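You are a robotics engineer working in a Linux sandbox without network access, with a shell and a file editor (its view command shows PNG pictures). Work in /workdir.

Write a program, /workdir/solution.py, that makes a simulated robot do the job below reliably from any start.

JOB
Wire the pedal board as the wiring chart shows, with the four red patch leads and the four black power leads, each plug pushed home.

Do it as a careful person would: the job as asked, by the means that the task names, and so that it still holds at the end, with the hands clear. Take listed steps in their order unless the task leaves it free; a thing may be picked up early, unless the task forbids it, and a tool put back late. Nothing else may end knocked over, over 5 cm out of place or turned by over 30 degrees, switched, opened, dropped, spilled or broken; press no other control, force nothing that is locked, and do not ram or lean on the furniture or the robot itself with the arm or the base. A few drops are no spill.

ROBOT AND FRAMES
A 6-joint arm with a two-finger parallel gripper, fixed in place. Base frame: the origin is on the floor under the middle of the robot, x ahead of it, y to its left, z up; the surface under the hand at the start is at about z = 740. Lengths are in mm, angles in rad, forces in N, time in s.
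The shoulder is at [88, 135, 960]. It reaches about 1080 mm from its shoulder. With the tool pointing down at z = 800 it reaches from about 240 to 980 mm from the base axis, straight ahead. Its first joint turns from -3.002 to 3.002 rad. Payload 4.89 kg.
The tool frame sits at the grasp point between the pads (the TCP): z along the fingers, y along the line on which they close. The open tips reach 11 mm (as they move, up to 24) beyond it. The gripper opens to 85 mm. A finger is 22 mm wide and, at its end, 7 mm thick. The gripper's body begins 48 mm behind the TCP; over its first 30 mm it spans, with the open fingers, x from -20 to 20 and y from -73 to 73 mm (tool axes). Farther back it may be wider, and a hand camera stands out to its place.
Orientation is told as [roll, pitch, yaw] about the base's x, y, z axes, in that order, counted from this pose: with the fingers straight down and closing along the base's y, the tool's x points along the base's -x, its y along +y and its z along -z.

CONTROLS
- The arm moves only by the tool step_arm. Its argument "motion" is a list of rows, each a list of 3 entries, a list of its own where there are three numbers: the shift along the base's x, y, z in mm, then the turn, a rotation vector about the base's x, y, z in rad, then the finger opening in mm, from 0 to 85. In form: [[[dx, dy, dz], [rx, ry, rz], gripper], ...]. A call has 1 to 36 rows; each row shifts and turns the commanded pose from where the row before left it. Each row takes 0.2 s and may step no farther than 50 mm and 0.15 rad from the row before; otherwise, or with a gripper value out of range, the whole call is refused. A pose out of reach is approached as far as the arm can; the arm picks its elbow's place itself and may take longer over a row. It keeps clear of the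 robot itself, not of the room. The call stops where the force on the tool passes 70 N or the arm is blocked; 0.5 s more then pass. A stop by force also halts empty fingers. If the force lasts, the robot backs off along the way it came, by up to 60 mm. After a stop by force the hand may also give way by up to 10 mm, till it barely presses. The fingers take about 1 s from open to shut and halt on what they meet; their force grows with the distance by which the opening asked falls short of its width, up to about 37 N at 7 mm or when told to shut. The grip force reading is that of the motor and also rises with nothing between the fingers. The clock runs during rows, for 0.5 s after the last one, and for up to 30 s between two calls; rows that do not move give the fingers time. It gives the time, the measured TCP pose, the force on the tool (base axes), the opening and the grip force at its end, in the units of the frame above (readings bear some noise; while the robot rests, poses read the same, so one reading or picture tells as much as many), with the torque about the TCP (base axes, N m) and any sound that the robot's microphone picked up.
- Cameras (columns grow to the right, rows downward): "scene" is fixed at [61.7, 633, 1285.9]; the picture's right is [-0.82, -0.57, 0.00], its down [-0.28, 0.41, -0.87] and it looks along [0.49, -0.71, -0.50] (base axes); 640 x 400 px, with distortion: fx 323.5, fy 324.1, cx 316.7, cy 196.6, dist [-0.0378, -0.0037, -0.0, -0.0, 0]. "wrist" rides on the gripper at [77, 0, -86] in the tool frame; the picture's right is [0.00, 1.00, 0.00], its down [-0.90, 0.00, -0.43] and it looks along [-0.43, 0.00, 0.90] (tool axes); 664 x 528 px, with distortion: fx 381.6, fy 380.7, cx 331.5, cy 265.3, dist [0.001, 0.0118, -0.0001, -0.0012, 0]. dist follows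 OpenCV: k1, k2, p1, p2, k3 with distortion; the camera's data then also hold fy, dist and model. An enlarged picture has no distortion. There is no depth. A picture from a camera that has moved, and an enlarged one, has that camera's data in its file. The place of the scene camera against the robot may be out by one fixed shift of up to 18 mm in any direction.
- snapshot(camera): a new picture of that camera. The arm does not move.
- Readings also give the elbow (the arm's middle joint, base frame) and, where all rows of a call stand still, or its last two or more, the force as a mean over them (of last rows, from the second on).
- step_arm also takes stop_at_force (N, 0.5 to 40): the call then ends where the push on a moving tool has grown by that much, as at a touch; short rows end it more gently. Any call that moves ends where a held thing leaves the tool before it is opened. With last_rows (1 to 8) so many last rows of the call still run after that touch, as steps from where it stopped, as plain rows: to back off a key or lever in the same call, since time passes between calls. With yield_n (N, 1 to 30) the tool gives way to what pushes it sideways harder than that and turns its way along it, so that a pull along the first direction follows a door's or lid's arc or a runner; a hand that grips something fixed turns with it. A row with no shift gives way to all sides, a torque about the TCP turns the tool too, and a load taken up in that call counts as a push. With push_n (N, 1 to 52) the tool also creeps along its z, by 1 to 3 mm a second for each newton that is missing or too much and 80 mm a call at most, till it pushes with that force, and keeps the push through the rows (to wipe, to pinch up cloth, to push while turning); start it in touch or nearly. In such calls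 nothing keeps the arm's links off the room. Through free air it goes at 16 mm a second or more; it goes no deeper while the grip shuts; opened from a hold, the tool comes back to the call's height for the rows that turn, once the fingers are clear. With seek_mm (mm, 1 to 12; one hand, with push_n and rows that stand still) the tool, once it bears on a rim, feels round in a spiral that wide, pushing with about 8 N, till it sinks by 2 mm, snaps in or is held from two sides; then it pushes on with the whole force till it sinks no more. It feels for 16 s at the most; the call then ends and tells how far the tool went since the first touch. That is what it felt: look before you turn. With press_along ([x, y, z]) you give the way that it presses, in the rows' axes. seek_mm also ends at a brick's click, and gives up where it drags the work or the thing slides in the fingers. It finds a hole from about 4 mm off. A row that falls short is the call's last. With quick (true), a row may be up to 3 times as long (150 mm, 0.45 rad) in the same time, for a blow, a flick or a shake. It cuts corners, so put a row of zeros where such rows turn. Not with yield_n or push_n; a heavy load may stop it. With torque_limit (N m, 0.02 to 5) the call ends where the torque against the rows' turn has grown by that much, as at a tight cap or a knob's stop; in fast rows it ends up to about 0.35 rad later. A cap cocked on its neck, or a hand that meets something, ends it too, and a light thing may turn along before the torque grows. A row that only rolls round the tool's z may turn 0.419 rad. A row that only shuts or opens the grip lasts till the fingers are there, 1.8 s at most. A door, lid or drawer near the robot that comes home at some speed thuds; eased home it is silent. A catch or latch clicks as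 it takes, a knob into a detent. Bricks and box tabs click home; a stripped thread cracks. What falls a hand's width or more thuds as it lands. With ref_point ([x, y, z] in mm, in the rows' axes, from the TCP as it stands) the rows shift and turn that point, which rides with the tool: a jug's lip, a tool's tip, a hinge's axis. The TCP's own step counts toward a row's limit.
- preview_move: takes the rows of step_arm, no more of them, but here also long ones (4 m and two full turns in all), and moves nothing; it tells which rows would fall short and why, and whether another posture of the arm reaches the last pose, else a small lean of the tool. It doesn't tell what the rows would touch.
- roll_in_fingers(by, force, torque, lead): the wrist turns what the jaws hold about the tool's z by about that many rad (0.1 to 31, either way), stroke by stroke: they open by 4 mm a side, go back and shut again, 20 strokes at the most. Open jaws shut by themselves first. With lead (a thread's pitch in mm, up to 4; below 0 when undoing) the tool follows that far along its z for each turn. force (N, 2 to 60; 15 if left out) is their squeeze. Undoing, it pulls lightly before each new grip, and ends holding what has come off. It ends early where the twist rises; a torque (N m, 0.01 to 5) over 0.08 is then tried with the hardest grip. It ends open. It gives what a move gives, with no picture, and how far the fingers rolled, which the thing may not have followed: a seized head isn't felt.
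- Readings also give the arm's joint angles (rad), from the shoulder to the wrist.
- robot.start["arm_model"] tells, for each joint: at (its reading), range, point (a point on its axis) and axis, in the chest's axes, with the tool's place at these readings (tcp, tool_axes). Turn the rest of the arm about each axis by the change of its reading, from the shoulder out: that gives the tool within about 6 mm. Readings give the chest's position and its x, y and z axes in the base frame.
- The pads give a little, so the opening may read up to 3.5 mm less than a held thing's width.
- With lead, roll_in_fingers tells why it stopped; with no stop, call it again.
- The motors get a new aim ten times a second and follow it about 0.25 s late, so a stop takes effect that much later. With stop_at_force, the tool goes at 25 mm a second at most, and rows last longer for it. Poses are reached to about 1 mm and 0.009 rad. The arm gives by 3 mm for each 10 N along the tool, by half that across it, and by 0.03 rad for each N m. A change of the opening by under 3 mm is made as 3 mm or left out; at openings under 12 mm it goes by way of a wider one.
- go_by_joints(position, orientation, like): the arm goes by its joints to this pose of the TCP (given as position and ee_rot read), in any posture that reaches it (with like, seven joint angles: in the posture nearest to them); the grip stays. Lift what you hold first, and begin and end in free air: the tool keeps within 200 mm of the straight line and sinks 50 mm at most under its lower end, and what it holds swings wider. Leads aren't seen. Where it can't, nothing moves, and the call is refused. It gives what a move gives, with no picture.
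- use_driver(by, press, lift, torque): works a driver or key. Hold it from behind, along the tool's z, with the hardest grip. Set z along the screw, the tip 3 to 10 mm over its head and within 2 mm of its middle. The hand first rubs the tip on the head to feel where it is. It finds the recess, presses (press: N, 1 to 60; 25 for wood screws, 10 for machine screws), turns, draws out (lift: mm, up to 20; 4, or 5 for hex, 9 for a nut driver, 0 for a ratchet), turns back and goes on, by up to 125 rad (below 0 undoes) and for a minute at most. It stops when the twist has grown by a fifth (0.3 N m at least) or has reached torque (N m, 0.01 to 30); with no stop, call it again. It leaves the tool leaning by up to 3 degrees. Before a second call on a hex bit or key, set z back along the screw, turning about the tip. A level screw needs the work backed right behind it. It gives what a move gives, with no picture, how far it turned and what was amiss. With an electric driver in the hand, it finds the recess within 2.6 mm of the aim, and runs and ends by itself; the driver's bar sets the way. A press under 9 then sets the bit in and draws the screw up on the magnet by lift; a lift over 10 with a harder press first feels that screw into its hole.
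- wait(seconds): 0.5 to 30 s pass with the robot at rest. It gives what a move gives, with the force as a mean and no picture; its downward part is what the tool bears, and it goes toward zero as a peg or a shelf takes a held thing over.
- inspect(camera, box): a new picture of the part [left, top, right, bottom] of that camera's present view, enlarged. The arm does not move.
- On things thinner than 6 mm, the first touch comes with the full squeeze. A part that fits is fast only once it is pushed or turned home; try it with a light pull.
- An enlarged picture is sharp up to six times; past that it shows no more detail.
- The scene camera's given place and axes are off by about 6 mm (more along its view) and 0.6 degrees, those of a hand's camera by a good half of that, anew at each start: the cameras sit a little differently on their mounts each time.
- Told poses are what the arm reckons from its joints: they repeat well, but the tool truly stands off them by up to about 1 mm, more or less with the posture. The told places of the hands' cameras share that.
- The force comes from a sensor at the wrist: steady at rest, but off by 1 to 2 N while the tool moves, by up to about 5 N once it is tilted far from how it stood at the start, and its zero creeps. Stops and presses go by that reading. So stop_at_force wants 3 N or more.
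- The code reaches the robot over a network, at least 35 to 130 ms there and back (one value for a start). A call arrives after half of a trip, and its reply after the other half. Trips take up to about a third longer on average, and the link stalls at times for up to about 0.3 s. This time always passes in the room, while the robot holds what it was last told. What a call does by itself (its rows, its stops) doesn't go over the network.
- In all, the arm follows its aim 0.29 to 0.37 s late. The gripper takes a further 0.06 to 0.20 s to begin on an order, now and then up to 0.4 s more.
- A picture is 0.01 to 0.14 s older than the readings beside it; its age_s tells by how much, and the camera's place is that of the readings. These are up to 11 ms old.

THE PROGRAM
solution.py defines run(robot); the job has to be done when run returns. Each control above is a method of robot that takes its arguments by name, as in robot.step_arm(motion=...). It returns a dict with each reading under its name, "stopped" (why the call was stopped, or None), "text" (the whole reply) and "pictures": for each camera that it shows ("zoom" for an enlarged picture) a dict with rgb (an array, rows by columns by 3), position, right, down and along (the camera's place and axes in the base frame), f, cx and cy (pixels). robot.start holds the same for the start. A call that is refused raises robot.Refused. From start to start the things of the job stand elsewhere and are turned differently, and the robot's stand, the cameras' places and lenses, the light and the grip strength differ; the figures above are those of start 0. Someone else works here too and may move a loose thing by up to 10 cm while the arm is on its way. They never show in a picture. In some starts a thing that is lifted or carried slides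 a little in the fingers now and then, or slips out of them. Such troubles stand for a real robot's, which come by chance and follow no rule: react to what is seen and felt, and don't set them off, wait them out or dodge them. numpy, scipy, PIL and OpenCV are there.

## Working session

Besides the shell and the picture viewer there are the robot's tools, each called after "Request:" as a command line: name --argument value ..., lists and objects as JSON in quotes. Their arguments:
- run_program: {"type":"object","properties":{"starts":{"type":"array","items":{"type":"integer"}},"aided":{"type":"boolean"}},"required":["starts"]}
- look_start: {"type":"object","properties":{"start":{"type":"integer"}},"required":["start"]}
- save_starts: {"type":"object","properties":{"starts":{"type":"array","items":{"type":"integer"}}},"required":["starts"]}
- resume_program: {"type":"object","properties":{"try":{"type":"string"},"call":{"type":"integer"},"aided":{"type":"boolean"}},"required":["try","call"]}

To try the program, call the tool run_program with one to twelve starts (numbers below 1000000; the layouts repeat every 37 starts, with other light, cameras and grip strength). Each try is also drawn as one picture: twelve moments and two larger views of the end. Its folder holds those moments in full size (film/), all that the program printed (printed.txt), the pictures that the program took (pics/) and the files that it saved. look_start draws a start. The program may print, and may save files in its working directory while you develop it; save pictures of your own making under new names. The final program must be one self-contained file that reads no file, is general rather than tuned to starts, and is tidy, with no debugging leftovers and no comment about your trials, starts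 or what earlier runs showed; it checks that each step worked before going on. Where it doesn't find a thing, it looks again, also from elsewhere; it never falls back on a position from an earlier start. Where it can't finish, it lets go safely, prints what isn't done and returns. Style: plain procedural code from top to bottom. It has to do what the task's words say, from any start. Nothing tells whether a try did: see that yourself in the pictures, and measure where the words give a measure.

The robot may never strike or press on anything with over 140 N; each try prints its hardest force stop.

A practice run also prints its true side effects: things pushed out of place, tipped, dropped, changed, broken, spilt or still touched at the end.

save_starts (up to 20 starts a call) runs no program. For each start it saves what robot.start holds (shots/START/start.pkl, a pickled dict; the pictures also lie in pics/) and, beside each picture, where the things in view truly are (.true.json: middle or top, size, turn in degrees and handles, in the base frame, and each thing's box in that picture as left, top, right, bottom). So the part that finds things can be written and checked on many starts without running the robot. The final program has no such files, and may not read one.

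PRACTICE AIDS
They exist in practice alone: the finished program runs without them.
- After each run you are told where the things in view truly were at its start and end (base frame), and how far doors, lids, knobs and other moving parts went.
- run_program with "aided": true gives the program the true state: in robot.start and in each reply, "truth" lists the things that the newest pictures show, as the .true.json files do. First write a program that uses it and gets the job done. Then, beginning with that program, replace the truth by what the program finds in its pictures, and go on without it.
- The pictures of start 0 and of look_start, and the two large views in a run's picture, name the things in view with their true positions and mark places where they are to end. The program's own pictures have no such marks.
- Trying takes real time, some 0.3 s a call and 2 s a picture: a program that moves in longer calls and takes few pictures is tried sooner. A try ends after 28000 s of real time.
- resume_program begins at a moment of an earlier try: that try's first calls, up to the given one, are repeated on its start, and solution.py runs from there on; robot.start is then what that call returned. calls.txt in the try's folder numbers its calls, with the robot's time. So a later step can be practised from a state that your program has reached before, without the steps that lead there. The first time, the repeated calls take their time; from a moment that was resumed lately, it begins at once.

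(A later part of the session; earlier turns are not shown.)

```bash
cd /workdir && ls && ls runs | tail -20 && wc -l src/* && cat src/a_head.py src/b_motion.py src/c_camera.py src/d_board.py
```

```text
build.sh
dev.py
dev2.py
e0.npy
ed.py
exp.sh
inject.py
inject2.py
lib0.py
mont.py
moved.py
pics
pushes.py
runs
seats.py
shots
solution.py
src
start0
summ.py
t1.py
t_cal.py
trail.py
027_start81
027_start82
027_start83
027_start85
027_start86
027_start88
027_start89
027_start90
028_start111
028_start113
028_start125
029_start111
029_start125
030_start20
030_start21
030_start22
030_start23
030_start24
030_start25
030_start26
   57 src/a_head.py
   91 src/b_motion.py
   64 src/c_camera.py
  130 src/d_board.py
  246 src/e_survey.py
  116 src/f_close.py
  157 src/g_room.py
   86 src/h_plan.py
  250 src/i_hand.py
   78 src/z_run.py
   48 src/zz_dbg.py
 1323 total
"""Wire the pedal board: red leads from each OUT to the next IN, black ones from the supply."""
import itertools
from types import SimpleNamespace

import cv2
import numpy as np
from scipy import ndimage
from scipy.optimize import least_squares
from scipy.spatial.transform import Rotation

UP = np.array([0.0, 0.0, 1.0])

# Each socket: the plug it takes, and its place along the board (mm left of the supply's middle).
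SOCKETS = {
    "AMP IN": ("red", 322),
    "DELAY OUT": ("red", 251), "DELAY 9V": ("black", 220), "DELAY IN": ("red", 189),
    "CHORUS OUT": ("red", 147), "CHORUS 9V": ("black", 116), "CHORUS IN": ("red", 85),
    "SUPPLY 4": ("black", 45), "SUPPLY 3": ("black", 15),
    "SUPPLY 2": ("black", -15), "SUPPLY 1": ("black", -45),
    "PHASE OUT": ("red", -85), "PHASE 9V": ("black", -116), "PHASE IN": ("red", -147),
    "DRIVE OUT": ("red", -189), "DRIVE 9V": ("black", -220), "DRIVE IN": ("red", -251),
}
CHART = [
    ("DRIVE OUT", "PHASE IN"), ("PHASE OUT", "CHORUS IN"),
    ("CHORUS OUT", "DELAY IN"), ("DELAY OUT", "AMP IN"),
    ("SUPPLY 1", "DRIVE 9V"), ("SUPPLY 2", "PHASE 9V"),
    ("SUPPLY 3", "CHORUS 9V"), ("SUPPLY 4", "DELAY 9V"),
]
MATES = dict(CHART + [link[::-1] for link in CHART])
# Lengths and radii of a lead's parts. A plug's place is the middle of its body's front face; the fingers hold it so
# far behind that and lean back to keep the hand off the amp. Its pin goes in so far unresisted; pushed on, it dips.
SHAPES = {
    "red": SimpleNamespace(pin=30.0, body=30.0, sleeve=10.0, cable=285.0, pin_radius=3.2, radius=7.0,
                           sleeve_radii=(4.7, 3.1), cable_radius=2.5, hold=17.0, lean=-0.22, free=17.0, dip=1.0),
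    "black": SimpleNamespace(pin=10.0, body=26.0, sleeve=10.0, cable=305.0, pin_radius=2.75, radius=5.75,
                             sleeve_radii=(4.4, 2.3), cable_radius=1.75, hold=16.0, lean=-0.14, free=5.0, dip=1.8),
}
BENCH_Z = 740.0
SOCKET_HEIGHT = 35.0
HOME_DEPTH = 1.1        # how far beyond a socket's rim the body of a plug that is home ends
PEDAL_HEIGHT = 56.0
CARRY_HEIGHT = 57.0
ARM = SimpleNamespace(foot=(60.0, 0.0, 960.0), offset=134.0, span=817.0, wrist=100.0, hand=242.0)
GIVE = 0.3              # how far the arm gives for each newton with which it pushes a plug
FINGER_REACH = 24.3     # from the TCP to the tips of nearly shut fingers
FINGER_HALF_WIDTH = 11.0
FINGER_PLAY = 2.5       # between an open finger and what it is about to grip

# The board's frame has its origin on the bench under the middle of the supply's front face:
# x into the sockets, y along the board to the left, z up. All work is done in that frame.
state = SimpleNamespace()


class Trouble(Exception):
    """The job can't go on."""


# ---------------------------------------------------------------- moving the hand

def turn(yaw, pitch=0.0, roll=0.0):
    """The hand's attitude as a matrix; a pitch below zero points the fingers ahead."""
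    return Rotation.from_euler("xyz", [roll, pitch, yaw]).as_matrix()


def heading(yaw, pitch=0.0):
    """Unit vectors for yaws and upward pitches."""
    yaw, pitch = np.broadcast_arrays(yaw, pitch)
    return np.stack([np.cos(yaw) * np.cos(pitch), np.sin(yaw) * np.cos(pitch), np.sin(pitch)], -1)


def wrapped(angle):
    return (angle + np.pi) % (2 * np.pi) - np.pi


def measured_pose():
    """The TCP's place and attitude by the last reading, in the base frame."""
    roll, pitch, yaw = state.reply["ee_rot"]
    return np.array(state.reply["position"]), turn(yaw, pitch, roll)


def hand_pose():
    """The TCP's place and attitude by the last reading, in the board's frame."""
    place, attitude = measured_pose()
    return (place - state.origin) @ state.axes, state.axes.T @ attitude


def felt_force():
    """The force on the tool by the last reading, in the board's axes."""
    return np.array(state.reply.get("mean force", state.reply["ft_force"])) @ state.axes


def in_reach(place, attitude):
    """Whether the arm gets the hand into a pose without stretching out fully."""
    up = state.axes @ attitude[:, 2]
    wrist = state.origin + state.axes @ place + ARM.hand * up - ARM.foot
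    side = heading(np.arctan2(wrist[1], wrist[0]) + np.arccos(ARM.offset / np.hypot(*wrist[:2])))
    link = np.cross(side, up)
    return np.linalg.norm(wrist - ARM.offset * side - ARM.wrist * link / np.linalg.norm(link)) < ARM.span - 12


def send(rows, **options):
    """Run rows of step_arm; tells whether all of them ran."""
    for first in range(0, len(rows), 36):
        state.reply = state.robot.step_arm(motion=rows[first:first + 36], **options)
        state.heard += str(state.reply.get("heard", ""))
        if state.reply["stopped"] or "out of reach" in state.reply["text"]:
            state.aim = measured_pose()
            return False
    return True


def move(*legs, opening=None, rest=1, **options):
    """Go through legs of (place, attitude, mm a row) in straight lines; tells whether it arrived."""
    if opening is not None:
        state.opening = float(opening)
    rows = []
    for place, attitude, pace in legs:
        start, facing = state.aim
        shift = state.origin + state.axes @ place - start
        swing = Rotation.from_matrix(state.axes @ attitude @ facing.T).as_rotvec()
        count = int(max(np.linalg.norm(shift) / pace, np.linalg.norm(swing) / 0.13)) + 1
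        share = np.linspace(0, 1, count + 1)[:, None]
        # The arm takes rows to 0.1 mm and 0.001 rad, so they are rounded without adding up errors.
        shifts, swings = np.round(share * shift, 1), np.round(share * swing, 3)
        rows += [[a.tolist(), b.tolist(), state.opening]
                 for a, b in zip(np.diff(shifts, axis=0), np.diff(swings, axis=0))]
        state.aim = start + shifts[-1], Rotation.from_rotvec(swings[-1]).as_matrix() @ facing
    return send(rows + [[[0, 0, 0], [0, 0, 0], state.opening]] * rest, **options)


def go(place, attitude, opening):
    """Go to a pose in free air, and bring the reckoned aim in line with where the hand comes to rest."""
    move((place, attitude, 45), opening=opening, rest=2)
    (aim, facing), (place, attitude) = state.aim, measured_pose()
    swing = Rotation.from_matrix(attitude @ facing.T).as_rotvec()
    share = 1.0 if np.linalg.norm(place - aim) > 2 or np.linalg.norm(swing) > 0.02 else 0.35
    state.aim = aim + share * (place - aim), Rotation.from_rotvec(share * swing).as_matrix() @ facing


def feel_along(*poses):
    """Go slowly through poses of (place, attitude), unless something resists twice; tells whether it arrived."""
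    return all(any(move((*pose, 5), rest=0, stop_at_force=4.5) for _ in range(2)) for pose in poses)


def set_fingers(opening):
    move(opening=opening, rest=3)


# ---------------------------------------------------------------- the hand camera

CAMERA_AT = np.array([-77.0, 0.0, 86.0])
CAMERA_AXES = np.array([[0, 0.902, 0.431], [1, 0, 0], [0, 0.431, -0.902]])


def snapshot():
    return state.robot.snapshot(camera="wrist")["pictures"]["wrist"]


def enlarged(box):
    return state.robot.inspect(camera="wrist", box=[int(edge) for edge in box])["pictures"]["zoom"]


def camera_pose(picture):
    """The camera's place and axes in the board's frame, corrected for how it sits on its mount."""
    axes = np.array([picture["right"], picture["down"], picture["along"]]).T
    place = picture["position"] + axes @ state.mount[:3]
    axes = axes @ Rotation.from_rotvec(state.mount[3:]).as_matrix()
    return (place - state.origin) @ state.axes, state.axes.T @ axes


def project(picture, points):
    """The pixels at which a picture shows points."""
    place, axes = camera_pose(picture)
    seen = (points - place) @ axes
    depth = np.maximum(seen[..., 2], 1.0)
    x, y = seen[..., 0] / depth, seen[..., 1] / depth
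    if "dist" in picture:
        k1, k2, p1, p2, k3 = picture["dist"]
        r2 = np.minimum(x * x + y * y, 1.6)
        gain = 1 + r2 * (k1 + r2 * (k2 + r2 * k3))
        x, y = (x * gain + 2 * p1 * x * y + p2 * (r2 + 2 * x * x),
                y * gain + 2 * p2 * x * y + p1 * (r2 + 2 * y * y))
    return np.stack([x * picture["f"] + picture["cx"],
                     y * picture.get("fy", picture["f"]) + picture["cy"]], -1)


def sample(image, pixels):
    """An image's values at a two-dimensional array of pixels; zero outside the image."""
    return cv2.remap(np.asarray(image, np.float32), pixels.astype(np.float32), None, cv2.INTER_LINEAR)


def flat_view(picture, xs, ys, height):
    """The picture laid flat on a level plane: rows along x, columns along y."""
    points = np.stack(np.meshgrid(xs, ys, [height], indexing="ij"), -1)[:, :, 0]
    return sample(picture["rgb"], project(picture, points))


def best_match(image, pattern, mask=None):
    """How well a pattern matches an image at best, and by how many cells that is off the image's middle."""
    match = cv2.matchTemplate(image, np.float32(pattern), cv2.TM_CCOEFF_NORMED, mask=mask)
    match = np.where(np.abs(match) <= 1.001, match, 0)
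    i, j = np.unravel_index(match.argmax(), match.shape)
    if min(i, j) == 0 or max(i, j) == len(match) - 1:
        return 0.0, np.zeros(2)
    fine = [0.5 * (a - c) / (a - 2 * b + c) for a, b, c in (match[i - 1:i + 2, j], match[i, j - 1:j + 2])]
    return match[i, j], np.add((i, j), fine) - len(match) // 2


def soft_step(value):
    return 0.5 + 0.5 * np.tanh(value)


# ---------------------------------------------------------------- finding the board

def set_frame(origin, yaw):
    state.origin, state.axes = np.array(origin, float), turn(yaw)


def board_yaw():
    return np.arctan2(state.axes[1, 0], state.axes[0, 0])


def shift_frame(shift, yaw):
    set_frame(state.origin + state.axes[:, :2] @ shift, board_yaw() + yaw)


def spot_pedals(picture):
    """Set the board's frame roughly from its blue, orange and green pedals, if they are in view."""
    cell = 4.0
    place = camera_pose(picture)[0]
    xs, ys = (np.arange(middle - 700, middle + 700, cell) for middle in place[:2])
    view = flat_view(picture, xs, ys, PEDAL_HEIGHT)
    hue, saturation, value = cv2.split(cv2.cvtColor(view / 255, cv2.COLOR_RGB2HSV))
    found = []
    for low, high, least in ((200, 245, 0.45), (14, 40, 0.68), (95, 170, 0.35)):
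        mask = (hue > low) & (hue < high) & (saturation > least) & (value > 0.12)
        mask = ndimage.binary_opening(ndimage.binary_fill_holes(mask), iterations=2)
        _, _, sizes, middles = cv2.connectedComponentsWithStats(mask.astype(np.uint8))
        found.append([middle[::-1] * cell + [xs[0], ys[0]] for size, middle in zip(sizes, middles)
                      if 3000 < size[cv2.CC_STAT_AREA] * cell ** 2 < 14000])
    for blue, orange, green in itertools.product(*found):
        left = (blue - green) / np.linalg.norm(blue - green)
        if max(np.linalg.norm(blue - orange - 232 * left), np.linalg.norm(orange - green - 104 * left)) < 22:
            ahead = np.array([left[1], -left[0]])
            shift_frame((blue + orange) / 2 - 45 * ahead, np.arctan2(ahead[1], ahead[0]))
            return True
    return False


def socket_place(name):
    return np.array([0.0, SOCKETS[name][1], SOCKET_HEIGHT])


def shape_for(name):
    return SHAPES[SOCKETS[name][0]]


def see_socket(picture, name, reach):
    """Where an empty socket shows on the board's front, within reach of its expected place, or None."""
    cell = 0.25
    steps = np.arange(-reach - 10, reach + 10.01, cell)
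    points = socket_place(name) + np.stack(np.meshgrid([0], steps, steps, indexing="ij"), -1)[0]
    face = sample(picture["rgb"].max(2), project(picture, points))
    radius = np.hypot(*np.meshgrid(*[np.arange(-10, 10.01, cell)] * 2))
    if SOCKETS[name][0] == "red":
        pattern, mask = soft_step((radius - 3.5) / 0.4), radius < 6.5
    else:
        pattern = soft_step((radius - 7.5) / 0.4) + 0.6 * np.exp(-((radius - 3.3) / 0.5) ** 2)
        mask = radius < 9.5
    likeness, shift = best_match(face, pattern, np.float32(mask))
    return socket_place(name) + np.r_[0, shift * cell] if likeness > 0.87 else None


def fit_board(pictures, reach):
    """Fit the board's frame and the camera's mount to the sockets seen; tells whether they agree."""
    sightings = []
    for picture in pictures:
        seen = {name: see_socket(picture, name, reach) for name in SOCKETS}
        names = [name for name in SOCKETS if seen[name] is not None]
        if len(names) >= 3:
            sightings.append((picture, np.array([socket_place(name) for name in names]),
                              project(picture, np.array([seen[name] for name in names]))))
    if len(sightings) < 0.7 * len(pictures):
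        return False

    def misfit(values):
        set_frame(values[:3], values[3])
        state.mount = values[4:].copy()
        errors = [(project(picture, points) - pixels).ravel() for picture, points, pixels in sightings]
        return np.concatenate(errors + [values[4:7] / 30, values[7:] * 20])

    guess = np.r_[state.origin, board_yaw(), state.mount]
    best = least_squares(misfit, guess, loss="soft_l1", f_scale=0.4, x_scale="jac").x
    return np.median(np.abs(misfit(best)[:-6])) < 0.6


def measure_board():
    """Look at the sockets from several sides; tells whether board and camera are now known exactly."""
    views = [(0, 0, -0.35, 0), (200, 0, -0.35, 0), (30, 0.5, -0.35, 0), (0, 0, -0.35, -0.4),
             (0, 0, -0.7, 0), (0, 0, -0.35, 0.4), (-30, -0.5, -0.35, 0), (-170, 0, -0.35, 0), (0, 0, 0, 0)]
    pictures = []
    for along, yaw, pitch, roll in views:
        go([-60, along, 115 if pitch else 85], turn(yaw, pitch, roll), 85)
        pictures.append(snapshot())
        if len(pictures) == 1 and not fit_board(pictures, 14):
            return False
    return fit_board(pictures, 8) and fit_board(pictures, 3)


def find_board():
    """Look over the benches from above, one stretch after another, till the board is found; measure it once."""
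    level, mount = state.origin[2], state.mount
    for height, reach in ((370, 700), (440, 560)):
        for bearing in (-0.7, -0.35, 0.0, 0.35, 0.7, -1.0):
            set_frame([0, 0, level], 0)
            state.mount = mount
            here, attitude = hand_pose()
            there = [reach * np.cos(bearing), reach * np.sin(bearing), height]
            move(([*here[:2], height], attitude, 45), (there, turn(0, -0.15), 45), opening=85)
            if spot_pedals(snapshot()) and (state.pedal_tops or measure_board()):
                return
    raise Trouble("the pedal board wasn't found")


def follow_board(picture):
    """Keep the frame on the board, by how the outer pedals' tops showed at first; tells whether it has moved."""
    margin = 120
    tops = [flat_view(picture, np.arange(2.0 - margin, 95 + margin), np.arange(y - 42.0 - margin, y + 42 + margin),
                      PEDAL_HEIGHT) for y in (-220, 220)]
    state.pedal_tops = state.pedal_tops or [top[margin:-margin, margin:-margin] for top in tops]
    likeness, (right, left) = zip(*map(best_match, tops, state.pedal_tops))
    dbg("board", likeness, right, left)  #DBG
    if min(likeness) > 0.6 and abs(right[1] - left[1]) < 15:
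        if np.abs([right, left]).max() < 1.0:
            return False
        shift_frame((right + left) / 2, (right[0] - left[0]) / 440)
    else:
        find_board()
    dbg("NOTE", "BOARDMOVED")  #DBG
    return True
```

```bash
cd /workdir && cat src/e_survey.py src/f_close.py
```

```text
# ---------------------------------------------------------------- seeing the leads from above

MAP_X = np.arange(-400.0, 60.0)
MAP_Y = np.arange(-520.0, 600.0)
TRACE_STEPS = 30
LOOKOUTS = [(-170, 40, 510), (-190, 180, 510), (-290, -70, 480)]


def new_plug(kind, place, yaw, pitch=0.0, socket=None):
    return SimpleNamespace(kind=kind, place=np.array(place, float), yaw=yaw, pitch=pitch, socket=socket,
                           likeness=0.4)


def seated_plug(name, gap=0.0):
    return new_plug(SOCKETS[name][0], socket_place(name) - [gap, 0, 0], 0.0, socket=name)


def along_plug(plug, distance):
    """Points on a plug's axis, so far ahead of its body's front face."""
    return plug.place + np.multiply.outer(distance, heading(plug.yaw, plug.pitch))


def colour_maps(rgb, blur):
    """How surely each pixel is red, and how surely grey (black or metal), beside the brown bench."""
    level = np.log(cv2.GaussianBlur(np.float32(rgb / state.bench_colour), (0, 0), blur) + 0.02)
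    return {"red": soft_step((level[..., 0] - level[..., 1] - 0.5) / 0.2),
            "grey": soft_step((level[..., 2] - level[..., 0] - 0.22) / 0.11),
            "level": level[..., 0]}


def bench_maps(pictures):
    """Maps of the bench at 1 mm a cell, from pictures that were taken at one place."""
    views = [flat_view(picture, MAP_X, MAP_Y, 5.0) for picture in pictures]
    seen = [ndimage.binary_erosion(view.max(2) > 0, iterations=3) for view in views]
    before_board = np.outer((MAP_X > -240) & (MAP_X < -30), (MAP_Y > -300) & (MAP_Y < 330))
    whole, covered = views[0], seen[0]
    for view, part in zip(views[1:], seen[1:]):
        both = covered & part
        whole = np.where(covered[..., None], whole, view * whole[both].mean() / view[both].mean())
        covered = covered | part
    state.bench_colour = np.median(whole[covered & before_board], axis=0)
    whole[~covered | np.outer(MAP_X > -4, (MAP_Y > -305) & (MAP_Y < 400))] = state.bench_colour
    maps = colour_maps(whole, 0.7)
    level = maps["level"]
    disc = cv2.getStructuringElement(cv2.MORPH_ELLIPSE, (9, 9))
    dark_line = soft_step((cv2.morphologyEx(level, cv2.MORPH_BLACKHAT, disc) - 0.45) / 0.2)
    dark_line *= 1 - cv2.dilate(maps["red"], disc)
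    maps["black"] = maps["grey"] * soft_step((-0.1 - level) / 0.12)
    maps["metal"] = soft_step((level + 0.25 * maps["grey"] - 0.1) / 0.15) * (1 - maps["red"])
    # A plug's body goes on under a cable of the other colour that lies across it.
    dark = soft_step((0.1 - level) / 0.15)
    for kind, other in itertools.permutations(SHAPES):
        crossed = 0.7 * cv2.dilate(maps[other], None) * cv2.dilate(maps[kind], disc)
        maps[kind + " body"] = np.maximum(maps[kind], crossed)
    maps["red body"] = np.maximum(maps["red body"], dark * cv2.morphologyEx(maps["red"], cv2.MORPH_CLOSE, disc))
    maps["black cable"] = np.maximum(np.maximum(maps["black"], dark_line), 0.55 * cv2.dilate(maps["red"], None))
    maps["red cable"] = np.maximum(maps["red"], 0.4 * maps["black"])
    for kind in SHAPES:
        maps[kind + " cable"][~covered] = 0.5
        maps[kind + " cable"] = cv2.GaussianBlur(maps[kind + " cable"], (0, 0), 0.8)
    maps["eye"] = camera_pose(pictures[0])[0]
    maps["rgb"] = whole  #DBG
    brown = (maps["grey"] < 0.3) & (maps["red"] < 0.3)
    state.front_edge = bench_edge(brown & (level > 0.5))
    state.left_edge = 330 + np.sum((brown & covered)[before_board.any(1)][:, MAP_Y > 330].mean(0) > 0.15)
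    return maps


def bench_edge(wood):
    """The bench's front edge as x for each y of the map, from where its pale wooden lip begins."""
    wood = ndimage.binary_opening(wood, np.ones((3, 15))) & (MAP_X < -150)[:, None]
    columns = np.flatnonzero(wood.any(0) & (np.abs(MAP_Y) < 300))
    if len(columns) < 100:
        return np.full(len(MAP_Y), MAP_X[0])
    lip = MAP_X[-1] - wood[::-1, columns].argmax(0)
    half = len(columns) // 2
    slope = np.median((lip[-half:] - lip[:half]) / (columns[-half:] - columns[:half]))
    return np.median(lip - slope * MAP_Y[columns]) + slope * MAP_Y - 10


def read_map(maps, name, x, y, z=5.0):
    """A map's values where it shows the points of two-dimensional arrays x, y, z."""
    eye = maps["eye"]
    stretch = (eye[2] - 5.0) / (eye[2] - z)
    return sample(maps[name], np.stack([eye[1] + (y - eye[1]) * stretch - MAP_Y[0],
                                        eye[0] + (x - eye[0]) * stretch - MAP_X[0]], -1))


# What a lying plug looks like: map, weight, places along its axis, places across it.
LOOKS = {
    "red": [("red body", 0.6, range(-28, 0, 4), (-5, -2, 2, 5)), ("red", -0.4, range(-28, 0, 4), (-9, 9)),
            ("red", -0.2, (-33, 3), (-5, 0, 5)), ("black", 0.15, (-37, -35, -33), (-1, 1)),
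            ("metal", 0.13, range(5, 29, 4), (-1, 1)), ("grey", 0.12, range(5, 29, 4), (-1, 1))],
    "black": [("black body", 0.65, range(-24, -1, 3), (-4.2, -2.5, 2.5, 4.2)),
              ("black", -0.4, range(-24, -1, 3), (-8, 8)), ("black", -0.15, (-32, 3), (-5.5, 5.5)),
              ("black", 0.15, range(-42, -26, 3), (0,)), ("metal", 0.2, (3, 5, 7), (-1, 0, 1)),
              ("black", -0.1, (12, 15, 18), (0,))],
}


def plug_likeness(maps, kind, poses):
    """How well the maps fit a lying plug at each pose (x, y of the body's middle, and yaw)."""
    x, y, yaw = poses.T[:, :, None]
    total = 0.0
    for name, weight, alongs, acrosses in LOOKS[kind]:
        along, across = (grid.ravel() for grid in np.meshgrid(alongs, acrosses))
        along = along + SHAPES[kind].body / 2
        total = total + weight * read_map(maps, name, x + along * np.cos(yaw) - across * np.sin(yaw),
                                          y + along * np.sin(yaw) + across * np.cos(yaw),
                                          SHAPES[kind].radius).mean(1)
    return total


def find_loose_plugs(maps, kind, seated):
    """The plugs of one kind that lie on the bench, the clearest first."""
    shape, eye = SHAPES[kind], maps["eye"]
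    bulk = cv2.GaussianBlur(maps[kind + " body"], (0, 0), 3.0)
    likely = (bulk > 0.6) & (cv2.blur(maps[kind], (31, 31)) < 0.8) & (bulk > cv2.dilate(bulk, None) - 0.04)
    likely &= (MAP_X[:, None] > state.front_edge) & (MAP_Y < state.left_edge + 30)
    spots = np.unique(np.argwhere(likely) // 3, axis=0) * 3 + [MAP_X[0] + 1, MAP_Y[0] + 1]
    for plug in seated:
        body = along_plug(plug, np.linspace(-shape.body - 4, 0, 8))
        body = eye[:2] + (body - eye)[:, :2] * (eye[2] - 5) / (eye[2] - SOCKET_HEIGHT)
        spots = spots[np.linalg.norm(spots[:, None] - body, axis=2).min(1) > shape.radius]
    yaws = np.linspace(-np.pi, np.pi, 36, endpoint=False)
    rough = []
    for spot in spots:
        poses = np.column_stack([np.tile(spot, (len(yaws), 1)), yaws])
        likeness = plug_likeness(maps, kind, poses)
        rough.append((likeness.max(), poses[likeness.argmax()]))
    nearby = np.array(list(itertools.product(np.linspace(-2.1, 2.1, 7), np.linspace(-2.1, 2.1, 7),
                                             np.linspace(-0.16, 0.16, 9))))
    plugs = []
    for likeness, pose in sorted(rough, key=lambda entry: -entry[0]):
        bodies = [along_plug(plug, np.linspace(-shape.body - 4, 4, 12))[:, :2] for plug in plugs]
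        if likeness < 0.38 or any(np.linalg.norm(body - pose[:2], axis=1).min() < 8 for body in bodies):
            continue
        likeness = plug_likeness(maps, kind, pose + nearby)
        x, y, yaw = pose + nearby[np.argsort(-likeness)[:6]].mean(0)
        plugs.append(new_plug(kind, [x, y, shape.radius] + heading(yaw) * shape.body / 2, wrapped(yaw)))
        plugs[-1].likeness = likeness.max()
    return sorted((plug for plug in plugs if plug.likeness > 0.46), key=lambda plug: -plug.likeness)


def cable_height(plug, distance):
    """About how high a cable runs, so far along it from its plug."""
    low = SHAPES[plug.kind].cable_radius
    return low + (plug.place[2] - low) * np.cos(np.minimum(distance / 125.0, 1) * np.pi / 2) ** 2


def trace_half(maps, plug):
    """The likeliest ways of a cable from a plug to its middle: points, last headings and costs."""
    shape = SHAPES[plug.kind]
    step = shape.cable / 2 / TRACE_STEPS
    bends = np.array([-0.5, -0.32, -0.18, -0.07, 0, 0.07, 0.18, 0.32, 0.5])
    ways = along_plug(plug, -shape.body - shape.sleeve)[None, None, :2]
    yaws, costs = np.array([plug.yaw + np.pi]), np.zeros(1)
    for count in range(1, TRACE_STEPS + 1):
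        parent = np.repeat(np.arange(len(ways)), len(bends))
        bend = np.tile(bends, len(ways))
        yaws = yaws[parent] + bend
        stride = step * heading(yaws)[:, :2]
        ends = ways[parent, -1] + stride
        probes = np.stack([ends, ends - stride / 2], 1)
        shown = read_map(maps, plug.kind + " cable", probes[..., 0], probes[..., 1],
                         cable_height(plug, count * step)).mean(1)
        costs = costs[parent] + 2.0 * (1 - shown) ** 2 + 3.0 * bend ** 2
        order = np.argsort(costs)
        cells = np.round(np.column_stack([ends / 1.5, yaws / 0.15]))[order] @ [1e6, 1e3, 1]
        keep = order[np.sort(np.unique(cells, return_index=True)[1])[:350]]
        ways = np.concatenate([ways[parent[keep]], ends[keep, None]], 1)
        yaws, costs = yaws[keep], costs[keep]
    heights = cable_height(plug, step * np.arange(TRACE_STEPS + 1))
    return np.dstack([ways, np.tile(heights, (len(ways), 1))]), yaws, costs


def join_halves(one, other):
    """The cheapest cable made of two traced halves: its cost and its points."""
    gap = other[0][None, :, -1, :2] - one[0][:, None, -1, :2]
    forward = heading(one[1])[:, None, :2]
    lengthwise = (gap * forward).sum(2)
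    sideways = gap[..., 1] * forward[..., 0] - gap[..., 0] * forward[..., 1]
    costs = (one[2][:, None] + other[2] + 3.0 * wrapped(one[1][:, None] - other[1] + np.pi) ** 2
             + np.minimum((lengthwise / 9) ** 2 + (sideways / 4) ** 2, 40))
    i, j = np.unravel_index(costs.argmin(), costs.shape)
    return costs[i, j], np.concatenate([one[0][i], other[0][j][-2::-1]])


def strangeness(one, other):
    """How far two plugs are from where the two ends of any one lead were last known to be."""
    gaps = [sum(min(np.linalg.norm(new.place - old.place), 40) for new, old in zip((one, other), ends))
            for lead in state.leads if lead.kind == one.kind for ends in (lead.plugs, lead.plugs[::-1])]
    return min(gaps, default=0.0)


def hidden_plugs(kind, shown):
    """Loose plugs that showed at the last look but don't now: a lead may have come to hang over them."""
    return [new_plug(kind, old.place, old.yaw) for lead in state.leads for old in lead.plugs
            if lead.kind == kind and not old.socket and failures_at(old) < 2
            and all(np.linalg.norm(old.place - new.place) > 8 for new in shown)]


def find_leads(maps, kind, with_hidden):
    """The four leads of one kind, each with its two plugs and its cable; fewer where plugs don't show."""
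    seated = [seated_plug(name) for name in sorted(state.filled) if SOCKETS[name][0] == kind]
    plugs = (seated + find_loose_plugs(maps, kind, seated))[:12]
    plugs += hidden_plugs(kind, plugs)[:2 * with_hidden]
    halves = [trace_half(maps, plug) for plug in plugs]
    doubts = [-10 if plug.socket else 30 * max(0.8 - plug.likeness, 0) for plug in plugs]
    options = {}
    for i, j in itertools.combinations(range(len(plugs)), 2):
        misfit, cable = join_halves(halves[i], halves[j])
        if misfit < 38:
            cost = (misfit + doubts[i] + doubts[j] + 0.15 * strangeness(plugs[i], plugs[j])
                    - 12 * (frozenset((plugs[i].socket, plugs[j].socket)) in state.wired))
            options[i, j] = SimpleNamespace(kind=kind, plugs=[plugs[i], plugs[j]], cable=cable, cost=cost)
            options[i, j].misfit = misfit  #DBG
    choices = [pairs for count in range(5) for pairs in itertools.combinations(options, count)
               if len(set(sum(pairs, ()))) == 2 * count]
    return [options[pair] for pair in min(choices, key=lambda pairs: sum(options[p].cost - 45 for p in pairs))]


def go_to_lookout(eye=LOOKOUTS[0]):
    """Bring the camera to a place high over the bench, facing the leads."""
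    attitude = turn(0, 0, np.arctan2(40 - eye[1], eye[2])) @ turn(0, 0.2 + np.arctan2(eye[0] + 170, eye[2]))
    go(eye - attitude @ CAMERA_AT, attitude, 14)


def survey():
    """Look down on the bench and work out how the leads lie; look from elsewhere if one is missing."""
    best = []
    for eye in LOOKOUTS:
        for _ in range(6):
            go_to_lookout(eye)
            if eye is not LOOKOUTS[0] or not follow_board(snapshot()):
                break
        maps = bench_maps([enlarged([0, 5, 400, 321]), enlarged([264, 5, 664, 321])])
        leads = [lead for kind in SHAPES for lead in find_leads(maps, kind, eye is LOOKOUTS[-1])]
        dbg_survey(maps, leads)  #DBG
        best = max(best, leads, key=len)
        if len(best) == len(CHART):
            break
    state.leads = best
    state.wired |= {frozenset(plug.socket for plug in lead.plugs) for lead in best} & set(map(frozenset, CHART))


# ---------------------------------------------------------------- seeing one plug from near by

def outline(kind):
    """Points of a plug's outline: place along the axis, radius, angle round it, and the end faced."""
    shape = SHAPES[kind]
    back = -shape.body - shape.sleeve
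    runs = [(3, shape.pin - 2, shape.pin_radius, shape.pin_radius, 6),
            (-shape.body + 1, -1, shape.radius, shape.radius, 14),
            (-shape.body - 2, back + 1, shape.sleeve_radii[0] - 0.35, shape.sleeve_radii[1] + 0.2, 5)]
    points = [(along, radius, angle, 0) for first, last, wide, narrow, count in runs for angle in (0, np.pi)
              for along, radius in np.linspace((first, wide), (last, narrow), count)]
    rims = [(0, shape.radius, 1, 16), (shape.pin - 0.6, shape.pin_radius - 0.2, 1, 8),
            (-shape.body, shape.radius - 0.3, -1, 16), (back, shape.sleeve_radii[1], -1, 4)]
    points += [(along, radius, angle, end) for along, radius, end, count in rims
               for angle in np.linspace(0.35, np.pi - 0.35, count)]
    return np.array(points).T


def outline_pixels(picture, points, poses, margin):
    """For poses (x, y, z, yaw, pitch) of a plug, pixels just inside and just outside of its outline."""
    along, radius, angle, end = points[:, None, :, None]
    axis = heading(poses[:, 3], poses[:, 4])[:, None]
    middle = poses[:, None, :3] + along * axis
    sight = middle - camera_pose(picture)[0]
    sight /= np.linalg.norm(sight, axis=2, keepdims=True)
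    across = np.cross(axis, sight)
    across /= np.linalg.norm(across, axis=2, keepdims=True)
    facing = np.sign((sight * axis).sum(2, keepdims=True)) * np.cross(axis, across)
    rim = middle + radius * (np.cos(angle) * across + end * np.sin(angle) * facing)
    outward = margin * (np.cos(angle) * across + end * np.sin(angle) * np.cross(sight, across))
    return project(picture, rim - outward), project(picture, rim + outward)


def search(score, guess, spread):
    """Climb to the best of score(poses, margin) by ever narrower random tries."""
    chance = np.random.default_rng(0)
    tries = guess + chance.normal(size=(900, len(guess))) * spread
    for margin in np.geomspace(1.8, 0.5, 12):
        best = tries[np.argsort(-score(tries, margin))[:30]]
        tries = best.mean(0) + chance.normal(size=(250, 30)) @ (best - best.mean(0)) * 1.25 / np.sqrt(30)
    return best.mean(0), score(best.mean(0)[None], 0.7)[0]


def outline_fit(kind, points, views, poses, margin):
    """How well a plug's outline stands out from the bench in views of (picture, colour maps), up to 1."""
    on_red = (points[1] > 6) & (kind == "red")
    total = 0.0
    for picture, colours in views:
        inner, outer = outline_pixels(picture, points, poses, margin)
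        red, grey = (sample(colours[name], inner) - sample(colours[name], outer) for name in ("red", "grey"))
        contrast = np.maximum(np.where(on_red, red, grey), -0.1)
        total = total + (1 - (1 - contrast) ** 2).mean(1)
    return total / len(views)


def fit_lying_plug(plug, pictures):
    """A plug's exact pose by its outline, and how well that fits."""
    half, points = SHAPES[plug.kind].body / 2, outline(plug.kind)
    points[1, points[0] > 0] *= 0.62    # the pin's flanks mirror the bench, so it looks thinner
    views = [(picture, colour_maps(picture["rgb"], 1.3)) for picture in pictures]

    def score(poses, margin):
        poses = poses + np.pad(heading(poses[:, 3], poses[:, 4]) * half, ((0, 0), (0, 2)))
        return outline_fit(plug.kind, points, views, poses, margin)

    pose, fit = search(score, np.r_[along_plug(plug, -half), plug.yaw, plug.pitch], [2.0, 2.0, 2.0, 0.06, 0.06])
    return new_plug(plug.kind, pose[:3] + heading(*pose[3:]) * half, wrapped(pose[3]), pose[4]), fit


def picture_of(point, width):
    """An enlarged picture, so many pixels of the whole view wide, round a point."""
    place, attitude = hand_pose()
    seen = ((point - place) @ attitude - CAMERA_AT) @ CAMERA_AXES
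    lens = state.lens
    size = np.array(lens["rgb"].shape[1::-1])
    half = size * width / size[0] / 2
    middle = np.clip(seen[:2] / seen[2] * lens["f"] + [lens["cx"], lens["cy"]], half, size - half)
    return enlarged([*(middle - half), *(middle + half)])


def look_closely(plug):
    """Look at a plug from both sides above it; gives its exact pose, or None if it isn't there."""
    middle = along_plug(plug, -8.0)
    yaw = np.clip(wrapped(2 * plug.yaw) / 2, -0.4, 0.4)
    pictures, roll = [], 0.42
    for _ in range(2):
        for tilt in np.arange(0, 0.6, 0.04):
            attitude = turn(yaw, 0, roll - tilt) @ turn(0, -0.15 - 0.7 * tilt)
            place = middle + attitude @ [0, 0, 120]
            place[0] = min(place[0], -55)
            if in_reach(place, attitude):
                break
        go(place, attitude, 20)
        pictures.append(picture_of(middle, 210))
        roll = min(-0.42, roll - tilt - 0.65)
    found, fit = fit_lying_plug(plug, pictures)
    dbg("close", plug, found, fit)  #DBG
    return found if fit > 0.38 else None


def see_seat(name):
    """How far the plug in a socket is from home, seen from where the hand is; None if the socket is empty."""
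    kind, along = SOCKETS[name]
    shape, points = SHAPES[kind], outline(kind)
    picture = picture_of(socket_place(name) - [24, 0, 0], 175)
    if see_socket(picture, name, 4) is not None:
        dbg("seat", name, None)  #DBG
        return None
    poses = np.array(list(itertools.product(np.arange(-shape.pin, 4, 0.25), along + np.linspace(-1.8, 1.8, 13),
                                            [SOCKET_HEIGHT], [0], [0])))
    fits = outline_fit(kind, points[:, points[0] < 10 - shape.body], [(picture, colour_maps(picture["rgb"], 1.3))],
                       poses, 0.5)
    dbg("seat", name, poses[fits.argmax(), :2] - [0, along], fits.max())  #DBG
    return HOME_DEPTH - poses[fits.argmax(), 0] if fits.max() > 0.25 else None
```

```bash
cd /workdir && cat src/g_room.py src/h_plan.py
```

```text
# ---------------------------------------------------------------- room for the fingers

# Corners of the gripper's body and of the camera, in the hand's axes from the TCP.
HAND_CORNERS = np.array([(x, y * side, z) for side in (-1, 1) for x, y, z in (
    (11, 20, -24), (-11, 20, -24), (14, 36, 20), (-14, 36, 20), (20, 64, 50), (-20, 64, 50),
    (20, 64, 85), (-20, 64, 85), (37, 15, 90), (-100, 25, 70), (-55, 25, 70))])


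def plug_balls(plug):
    """A plug as a row of balls: x, y, z and radius."""
    shape = SHAPES[plug.kind]
    stiff = shape.sleeve + (4 if plug.socket else -2)    # right behind a seated plug, its cable can't give way
    along = np.arange(-shape.body - stiff, shape.pin - 1, 3.0)
    on_body = (along < -3) & (along > 3 - shape.body)
    return np.column_stack([along_plug(plug, along), np.where(on_body, shape.radius, 3.5)])


def lead_balls(lead, without=None, skip=8):
    """A lead as balls, leaving out one of its plugs with so many points of the cable behind it."""
    first, last = (skip * (plug is without) for plug in lead.plugs)
    cable = lead.cable[first:len(lead.cable) - last]
    return np.concatenate([np.insert(cable, 3, SHAPES[lead.kind].cable_radius, axis=1)]
                          + [plug_balls(plug) for plug in lead.plugs if plug is not without])


def other_balls(plug, skip=8):
    return np.concatenate([lead_balls(lead, plug, skip) for lead in state.leads])


def lead_of(plug):
    return next(lead for lead in state.leads if any(plug is end for end in lead.plugs))


def other_end(plug):
    return next((other for lead in state.leads for end, other in (lead.plugs, lead.plugs[::-1]) if end is plug), None)


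def new_grasp(point, yaw, radius, lean, floor):
    """Fingers astride a point of a lead, their tips so high over the bench; far out they lean toward the arm."""
    inward = (ARM.foot - state.origin - state.axes @ point)[:2] @ (state.axes @ turn(yaw))[:2, :2] * [1, 0.3]
    inward /= np.linalg.norm(inward)
    for tilt in np.arange(0, 0.6, 0.04):
        attitude = turn(yaw, 0, -tilt * inward[1]) @ turn(0, lean + tilt * inward[0])
        height = floor + np.abs(attitude[2]) @ [FINGER_HALF_WIDTH, radius + FINGER_PLAY + 7, FINGER_REACH]
        place = point + attitude[:, 2] * (height - point[2]) / attitude[2, 2]
        if in_reach(place, attitude) and in_reach(place + 55 * UP, attitude):
            break
    return SimpleNamespace(point=point, radius=radius, floor=floor, place=place, attitude=attitude, tilt=tilt,
                           entry=np.zeros(3))


def firm_grasp(plug, shift=0.0, lean=0.0):
    """The deep grasp of a plug's body with which it can be pushed home."""
    shape = SHAPES[plug.kind]
    point = along_plug(plug, shift - shape.hold)
    return new_grasp(point, plug.yaw, shape.radius, shape.lean + lean - plug.pitch, max(point[2] - 8.0, 0.7))


def crowding(grasp, balls, offset=(0, 0, 0)):
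    """How deep the balls reach into the room that a grasp needs; below zero, how far they keep off."""
    ahead, aside, _ = np.abs((balls[:, :3] - grasp.point - offset) @ grasp.attitude).T
    top, floor = balls[:, 2] + balls[:, 3], grasp.floor + offset[2]
    thickness = np.where(balls[:, 3] > 3, np.interp(top - floor, [10, 18], [7, 13]), 7)
    depth = balls[:, 3] + np.minimum(FINGER_HALF_WIDTH - ahead, grasp.radius + FINGER_PLAY + thickness - aside)
    lies_across = (aside < grasp.radius) & (top > grasp.point[2] + offset[2] - grasp.radius + 1.5)
    return depth[lies_across | (top > floor)].max(initial=-30.0)


def meets_board(place, attitude):
    """Whether the hand would touch the pedals or the amp in a pose."""
    x, y, z = (place + HAND_CORNERS @ attitude.T).T
    return bool(np.any((x > -4) & (y > -310) & (y < 400) & (z < np.where(y > 245, 140, 78))))


def best_firm_grasp(plug, balls):
    """The firm grasp with most room, and how crowded it is. The fingers may come down farther along
    the plug, or beside and just above it, and sweep leads off it on their way to the grasp."""
    shape = SHAPES[plug.kind]
    top = along_plug(plug, [0, -shape.body])[:, 2].max() + shape.radius + 3
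    hard = (balls[:, 3] > 3) & (balls[:, 2] > 24)
    options = []
    for shift, lean in itertools.product(range(-10, 3, 2), (0.0, -0.25)):
        grasp = firm_grasp(plug, shift, lean)
        if meets_board(grasp.place, grasp.attitude) or abs(plug.yaw) > 1.6:
            continue
        lengthwise = [(ahead, 0, 0) for ahead in range(-28 - shift, 30 - shift, 2)]
        sideways = list(itertools.product((0, -8, -16), range(-33, 34, 6), [top - grasp.floor]))
        for entries, unswept in ((lengthwise, hard), (sideways, hard | (balls[:, 2] < top + 4))):
            stays = crowding(grasp, balls[unswept])
            for entry in np.array(entries) @ turn(plug.yaw).T:
                depth = max(stays, crowding(grasp, balls, entry), crowding(grasp, balls[hard], entry * [0.5, 0.5, 1]))
                cost = max(depth, -3) + 5 * (depth > 1) + 0.3 * abs(shift) - 8 * lean + 0.2 * np.linalg.norm(entry)
                if not meets_board(grasp.place + entry, grasp.attitude):
                    options.append((cost + state.chance.uniform(0, state.setbacks), depth, grasp, entry))
    if not options:
        return None, np.inf
    _, depth, grasp, grasp.entry = min(options, key=lambda option: option[0])
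    return grasp, depth


def best_light_grasp(plug):
    """The grasp with most room by which a hemmed-in plug can be moved: on its pin, body or cable."""
    shape, lead = SHAPES[plug.kind], lead_of(plug)
    cable = lead.cable if plug is lead.plugs[0] else lead.cable[::-1]
    balls, yaw = other_balls(plug), wrapped(2 * plug.yaw) / 2
    stations = [(along, shape.radius) for along in np.arange(-shape.body - 5, 6, 3.0)]
    stations += [(along, shape.pin_radius) for along in np.arange(14, shape.pin, 4.0)] + [(-shape.body - 13.5, 4.1)]
    options = []
    for (along, radius), floor in itertools.product(stations, (0.8, 3.8, 5.3)):
        point = along_plug(plug, along)
        if floor < point[2] - 1.2:
            grasp = new_grasp(point, yaw, radius, 0.0, max(floor, point[2] - 7.0))
            options.append((crowding(grasp, balls), 0.4 * floor + 0.06 * abs(along + shape.hold), grasp))
    for index in range(3, 22):
        dx, dy, _ = cable[index - 1] - cable[index + 1]
        grasp = new_grasp(cable[index], wrapped(2 * np.arctan2(dy, dx)) / 2, shape.cable_radius, 0.0, 0.0)
        options.append((crowding(grasp, other_balls(plug, index + 8)) + 2, 4 + 0.2 * index, grasp))
    costs = [max(crowded, -2) + 6 * (crowded > 0.5) + awkward + 99 * meets_board(grasp.place, grasp.attitude)
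             + state.chance.uniform(0, 1.5 * state.setbacks) for crowded, awkward, grasp in options]
    return options[np.argmin(costs)][2]


def overlap(plug, balls):
    """For each ball of a plug, how deep other balls reach into it as seen from above."""
    own = plug_balls(plug)
    return (own[:, 3:] + balls[:, 3] - np.linalg.norm(own[:, None, :2] - balls[:, :2], axis=2)).max(1)


def loose_neighbour(plug):
    """The loose plug that lies closest against a plug, if any."""
    others = [other for lead in state.leads for other in lead.plugs if other is not plug and not other.socket]
    nearness = [overlap(plug, plug_balls(other)).max() for other in others]
    return others[np.argmax(nearness)] if max(nearness, default=-np.inf) > -10 else None


def free_spot(plug, pull=None):
    """A clear place near by to lay a plug down; with pull, one that lies about that way."""
    shape, balls, partner = SHAPES[plug.kind], other_balls(plug), other_end(plug) or plug
    middle = along_plug(plug, -shape.hold)
    balls = balls[np.argsort(np.linalg.norm(balls[:, :2] - middle[:2], axis=1))[:250]]
    eased = plug.yaw - np.clip(plug.yaw, -1.6, 1.6)
    yaws = [plug.yaw] if pull is not None else [eased - 0.35, eased, eased + 0.35]
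    options = []
    for dx, dy, yaw in itertools.product(range(-100, 61, 10), range(-72, 73, 6), yaws):
        spot = new_plug(plug.kind, [middle[0] + dx, middle[1] + dy, shape.radius] + shape.hold * heading(yaw), yaw)
        x, y, _ = spot.place
        cost = (max(crowding(firm_grasp(spot), balls), -7 - state.setbacks) + 0.04 * np.hypot(dx, dy)
                + 2 * abs(yaw - plug.yaw) + max(x + shape.pin + 15, 0) + max(abs(y - 40) - 320, 0)
                + max(np.interp(y, MAP_Y, state.front_edge) + 90 - x, 0)
                + 0.2 * max(np.linalg.norm(spot.place - partner.place) - 170, 0))
        if pull is not None:
            cost += max(abs(pull[:2] @ [dx, dy] - 45) - 15, 0) + 0.15 * abs(pull[:2] @ [dy, -dx])
        options.append((cost, spot))
    options.sort(key=lambda option: option[0])
    return min(options[:150], key=lambda option: option[0] + max(overlap(option[1], balls).max(), -2))[1]


# ---------------------------------------------------------------- choosing what to do next

def wired_lead(link):
    """About how a lead will lie once it joins two sockets."""
    kind = SOCKETS[link[0]][0]
    shape = SHAPES[kind]
    plugs = [seated_plug(name) for name in link]
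    start, end = (along_plug(plug, -shape.body - shape.sleeve) for plug in plugs)
    share = np.linspace(0, 1, 4 * TRACE_STEPS + 1)
    depth = np.sqrt(shape.cable ** 2 - 1.35 * (end[1] - start[1]) ** 2) / 2 - 8
    x = start[0] - depth * 4 * share * (1 - share)
    y = start[1] + (end[1] - start[1]) * share ** 2 * (3 - 2 * share)
    z = cable_height(plugs[0], start[0] - x)
    return SimpleNamespace(kind=kind, plugs=plugs, cable=np.column_stack([x, y, z]))


def trailing_plugs(plug, name, side):
    """Where a plug may come to lie once the other end of its lead is in a socket: it swings ahead and outward."""
    x, y, z = plug.place
    gap = (y - SOCKETS[name][1]) * side
    gap = min(gap - 0.45 * (x + 20) * np.clip((150 - gap) / 110, 0.15, 1), 230)
    lag = 0.3 if plug.kind == "black" else 0.0
    return [new_plug(plug.kind, [(x + 27) * np.clip((way - 75) / 60, lag, 0.9) - 27, SOCKETS[name][1] + way * side, z],
                     side * np.clip((way - 35) / 110, -0.5, 1.15)) for way in (gap - 18, gap, gap + 18)]


def hindrance(grasp, balls):
    """How much trouble things would give in a grasp: more if they hang over it, and most if they can't give way."""
    high = balls[balls[:, 2] > 24]
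    return (np.interp(crowding(grasp, balls), [-9, 1, 12], [0, 2, 3])
            + np.interp(crowding(grasp, high), [-9, 2], [0, 4])
            + np.interp(crowding(grasp, high[high[:, 3] > 3]), [-12, 2], [0, 10]))


def plan_next_lead(leads, links):
    """The plug and socket to begin with, for the order that buries fewest waiting plugs under wired leads."""
    wired = [lead_balls(wired_lead(link)) for link in links]
    loose = [lead_balls(lead) for lead in leads]
    fixed = [lead_balls(lead) for lead in state.leads if any(plug.socket for plug in lead.plugs)]
    steps = []
    for (i, lead), (j, link) in itertools.product(enumerate(leads), enumerate(links)):
        if lead.kind != SOCKETS[link[0]][0]:
            continue
        ends = sorted(lead.plugs, key=lambda end: end.place[1])
        for plug, name, side in zip(ends, sorted(link, key=lambda name: SOCKETS[name][1]), (1, -1)):
            trailing = trailing_plugs(other_end(plug), name, side)
            grasps, shares = [firm_grasp(end) for end in [plug] + trailing], [1, 0.3, 0.4, 0.3]
            by_fixed, by_leads, by_links = ([np.dot([hindrance(grasp, balls) for grasp in grasps], shares)
                                             for balls in group] for group in (fixed, loose, wired))
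            by_leads[i] = hindrance(grasps[0], lead_balls(lead, plug))
            gap = (trailing[1].place[1] - SOCKETS[name][1]) * side
            own = (((plug.place[1] - SOCKETS[name][1]) / 110) ** 2 + 5 * grasps[0].tilt + 3 * failures_at(plug)
                   + np.interp(gap, [25, 65, 170, 230], [14, 0, 0, 2]) + sum(by_fixed) + 4 * (plug.likeness < 0.46)
                   + max(abs(other_end(plug).place[1] - SOCKETS[name][1]) - 200, 0) / 15)
            steps.append((i, j, plug, name, own, by_leads, by_links))
    plans = {(frozenset(), frozenset()): (0.0, None)}
    while True:
        longer = {}
        for (moved, made), (cost, first) in plans.items():
            for i, j, plug, name, own, by_leads, by_links in steps:
                if i not in moved and j not in made:
                    total = (cost + own + sum(by_leads) - sum(by_leads[k] for k in moved)
                             + sum(by_links[k] for k in made))
                    key = moved | {i}, made | {j}
                    if key not in longer or total < longer[key][0]:
                        longer[key] = total, first or (plug, name)
        if not longer:
            return min(plans.values(), key=lambda plan: plan[0])[1]
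        plans = longer


def failures_at(plug):
    """How often it has gone wrong with a plug at this place."""
    return sum(np.linalg.norm(plug.place[:2] - place[:2]) < 10 for place in state.failures)


def choose_job():
    """The loose plug to put in next and its socket, or None; a begun lead is finished first."""
    jobs = [(plug, MATES[partner.socket]) for lead in state.leads for plug, partner in (lead.plugs, lead.plugs[::-1])
            if partner.socket and not plug.socket and MATES[partner.socket] not in state.filled]
    if state.setbacks > 7 or all(failures_at(plug) > 3 for plug, _ in jobs):
        leads = [lead for lead in state.leads if not any(plug.socket for plug in lead.plugs)]
        jobs.insert(0, plan_next_lead(leads, [link for link in CHART if state.filled.isdisjoint(link)]))
    return min(filter(None, jobs), key=lambda job: failures_at(job[0]), default=None)
```

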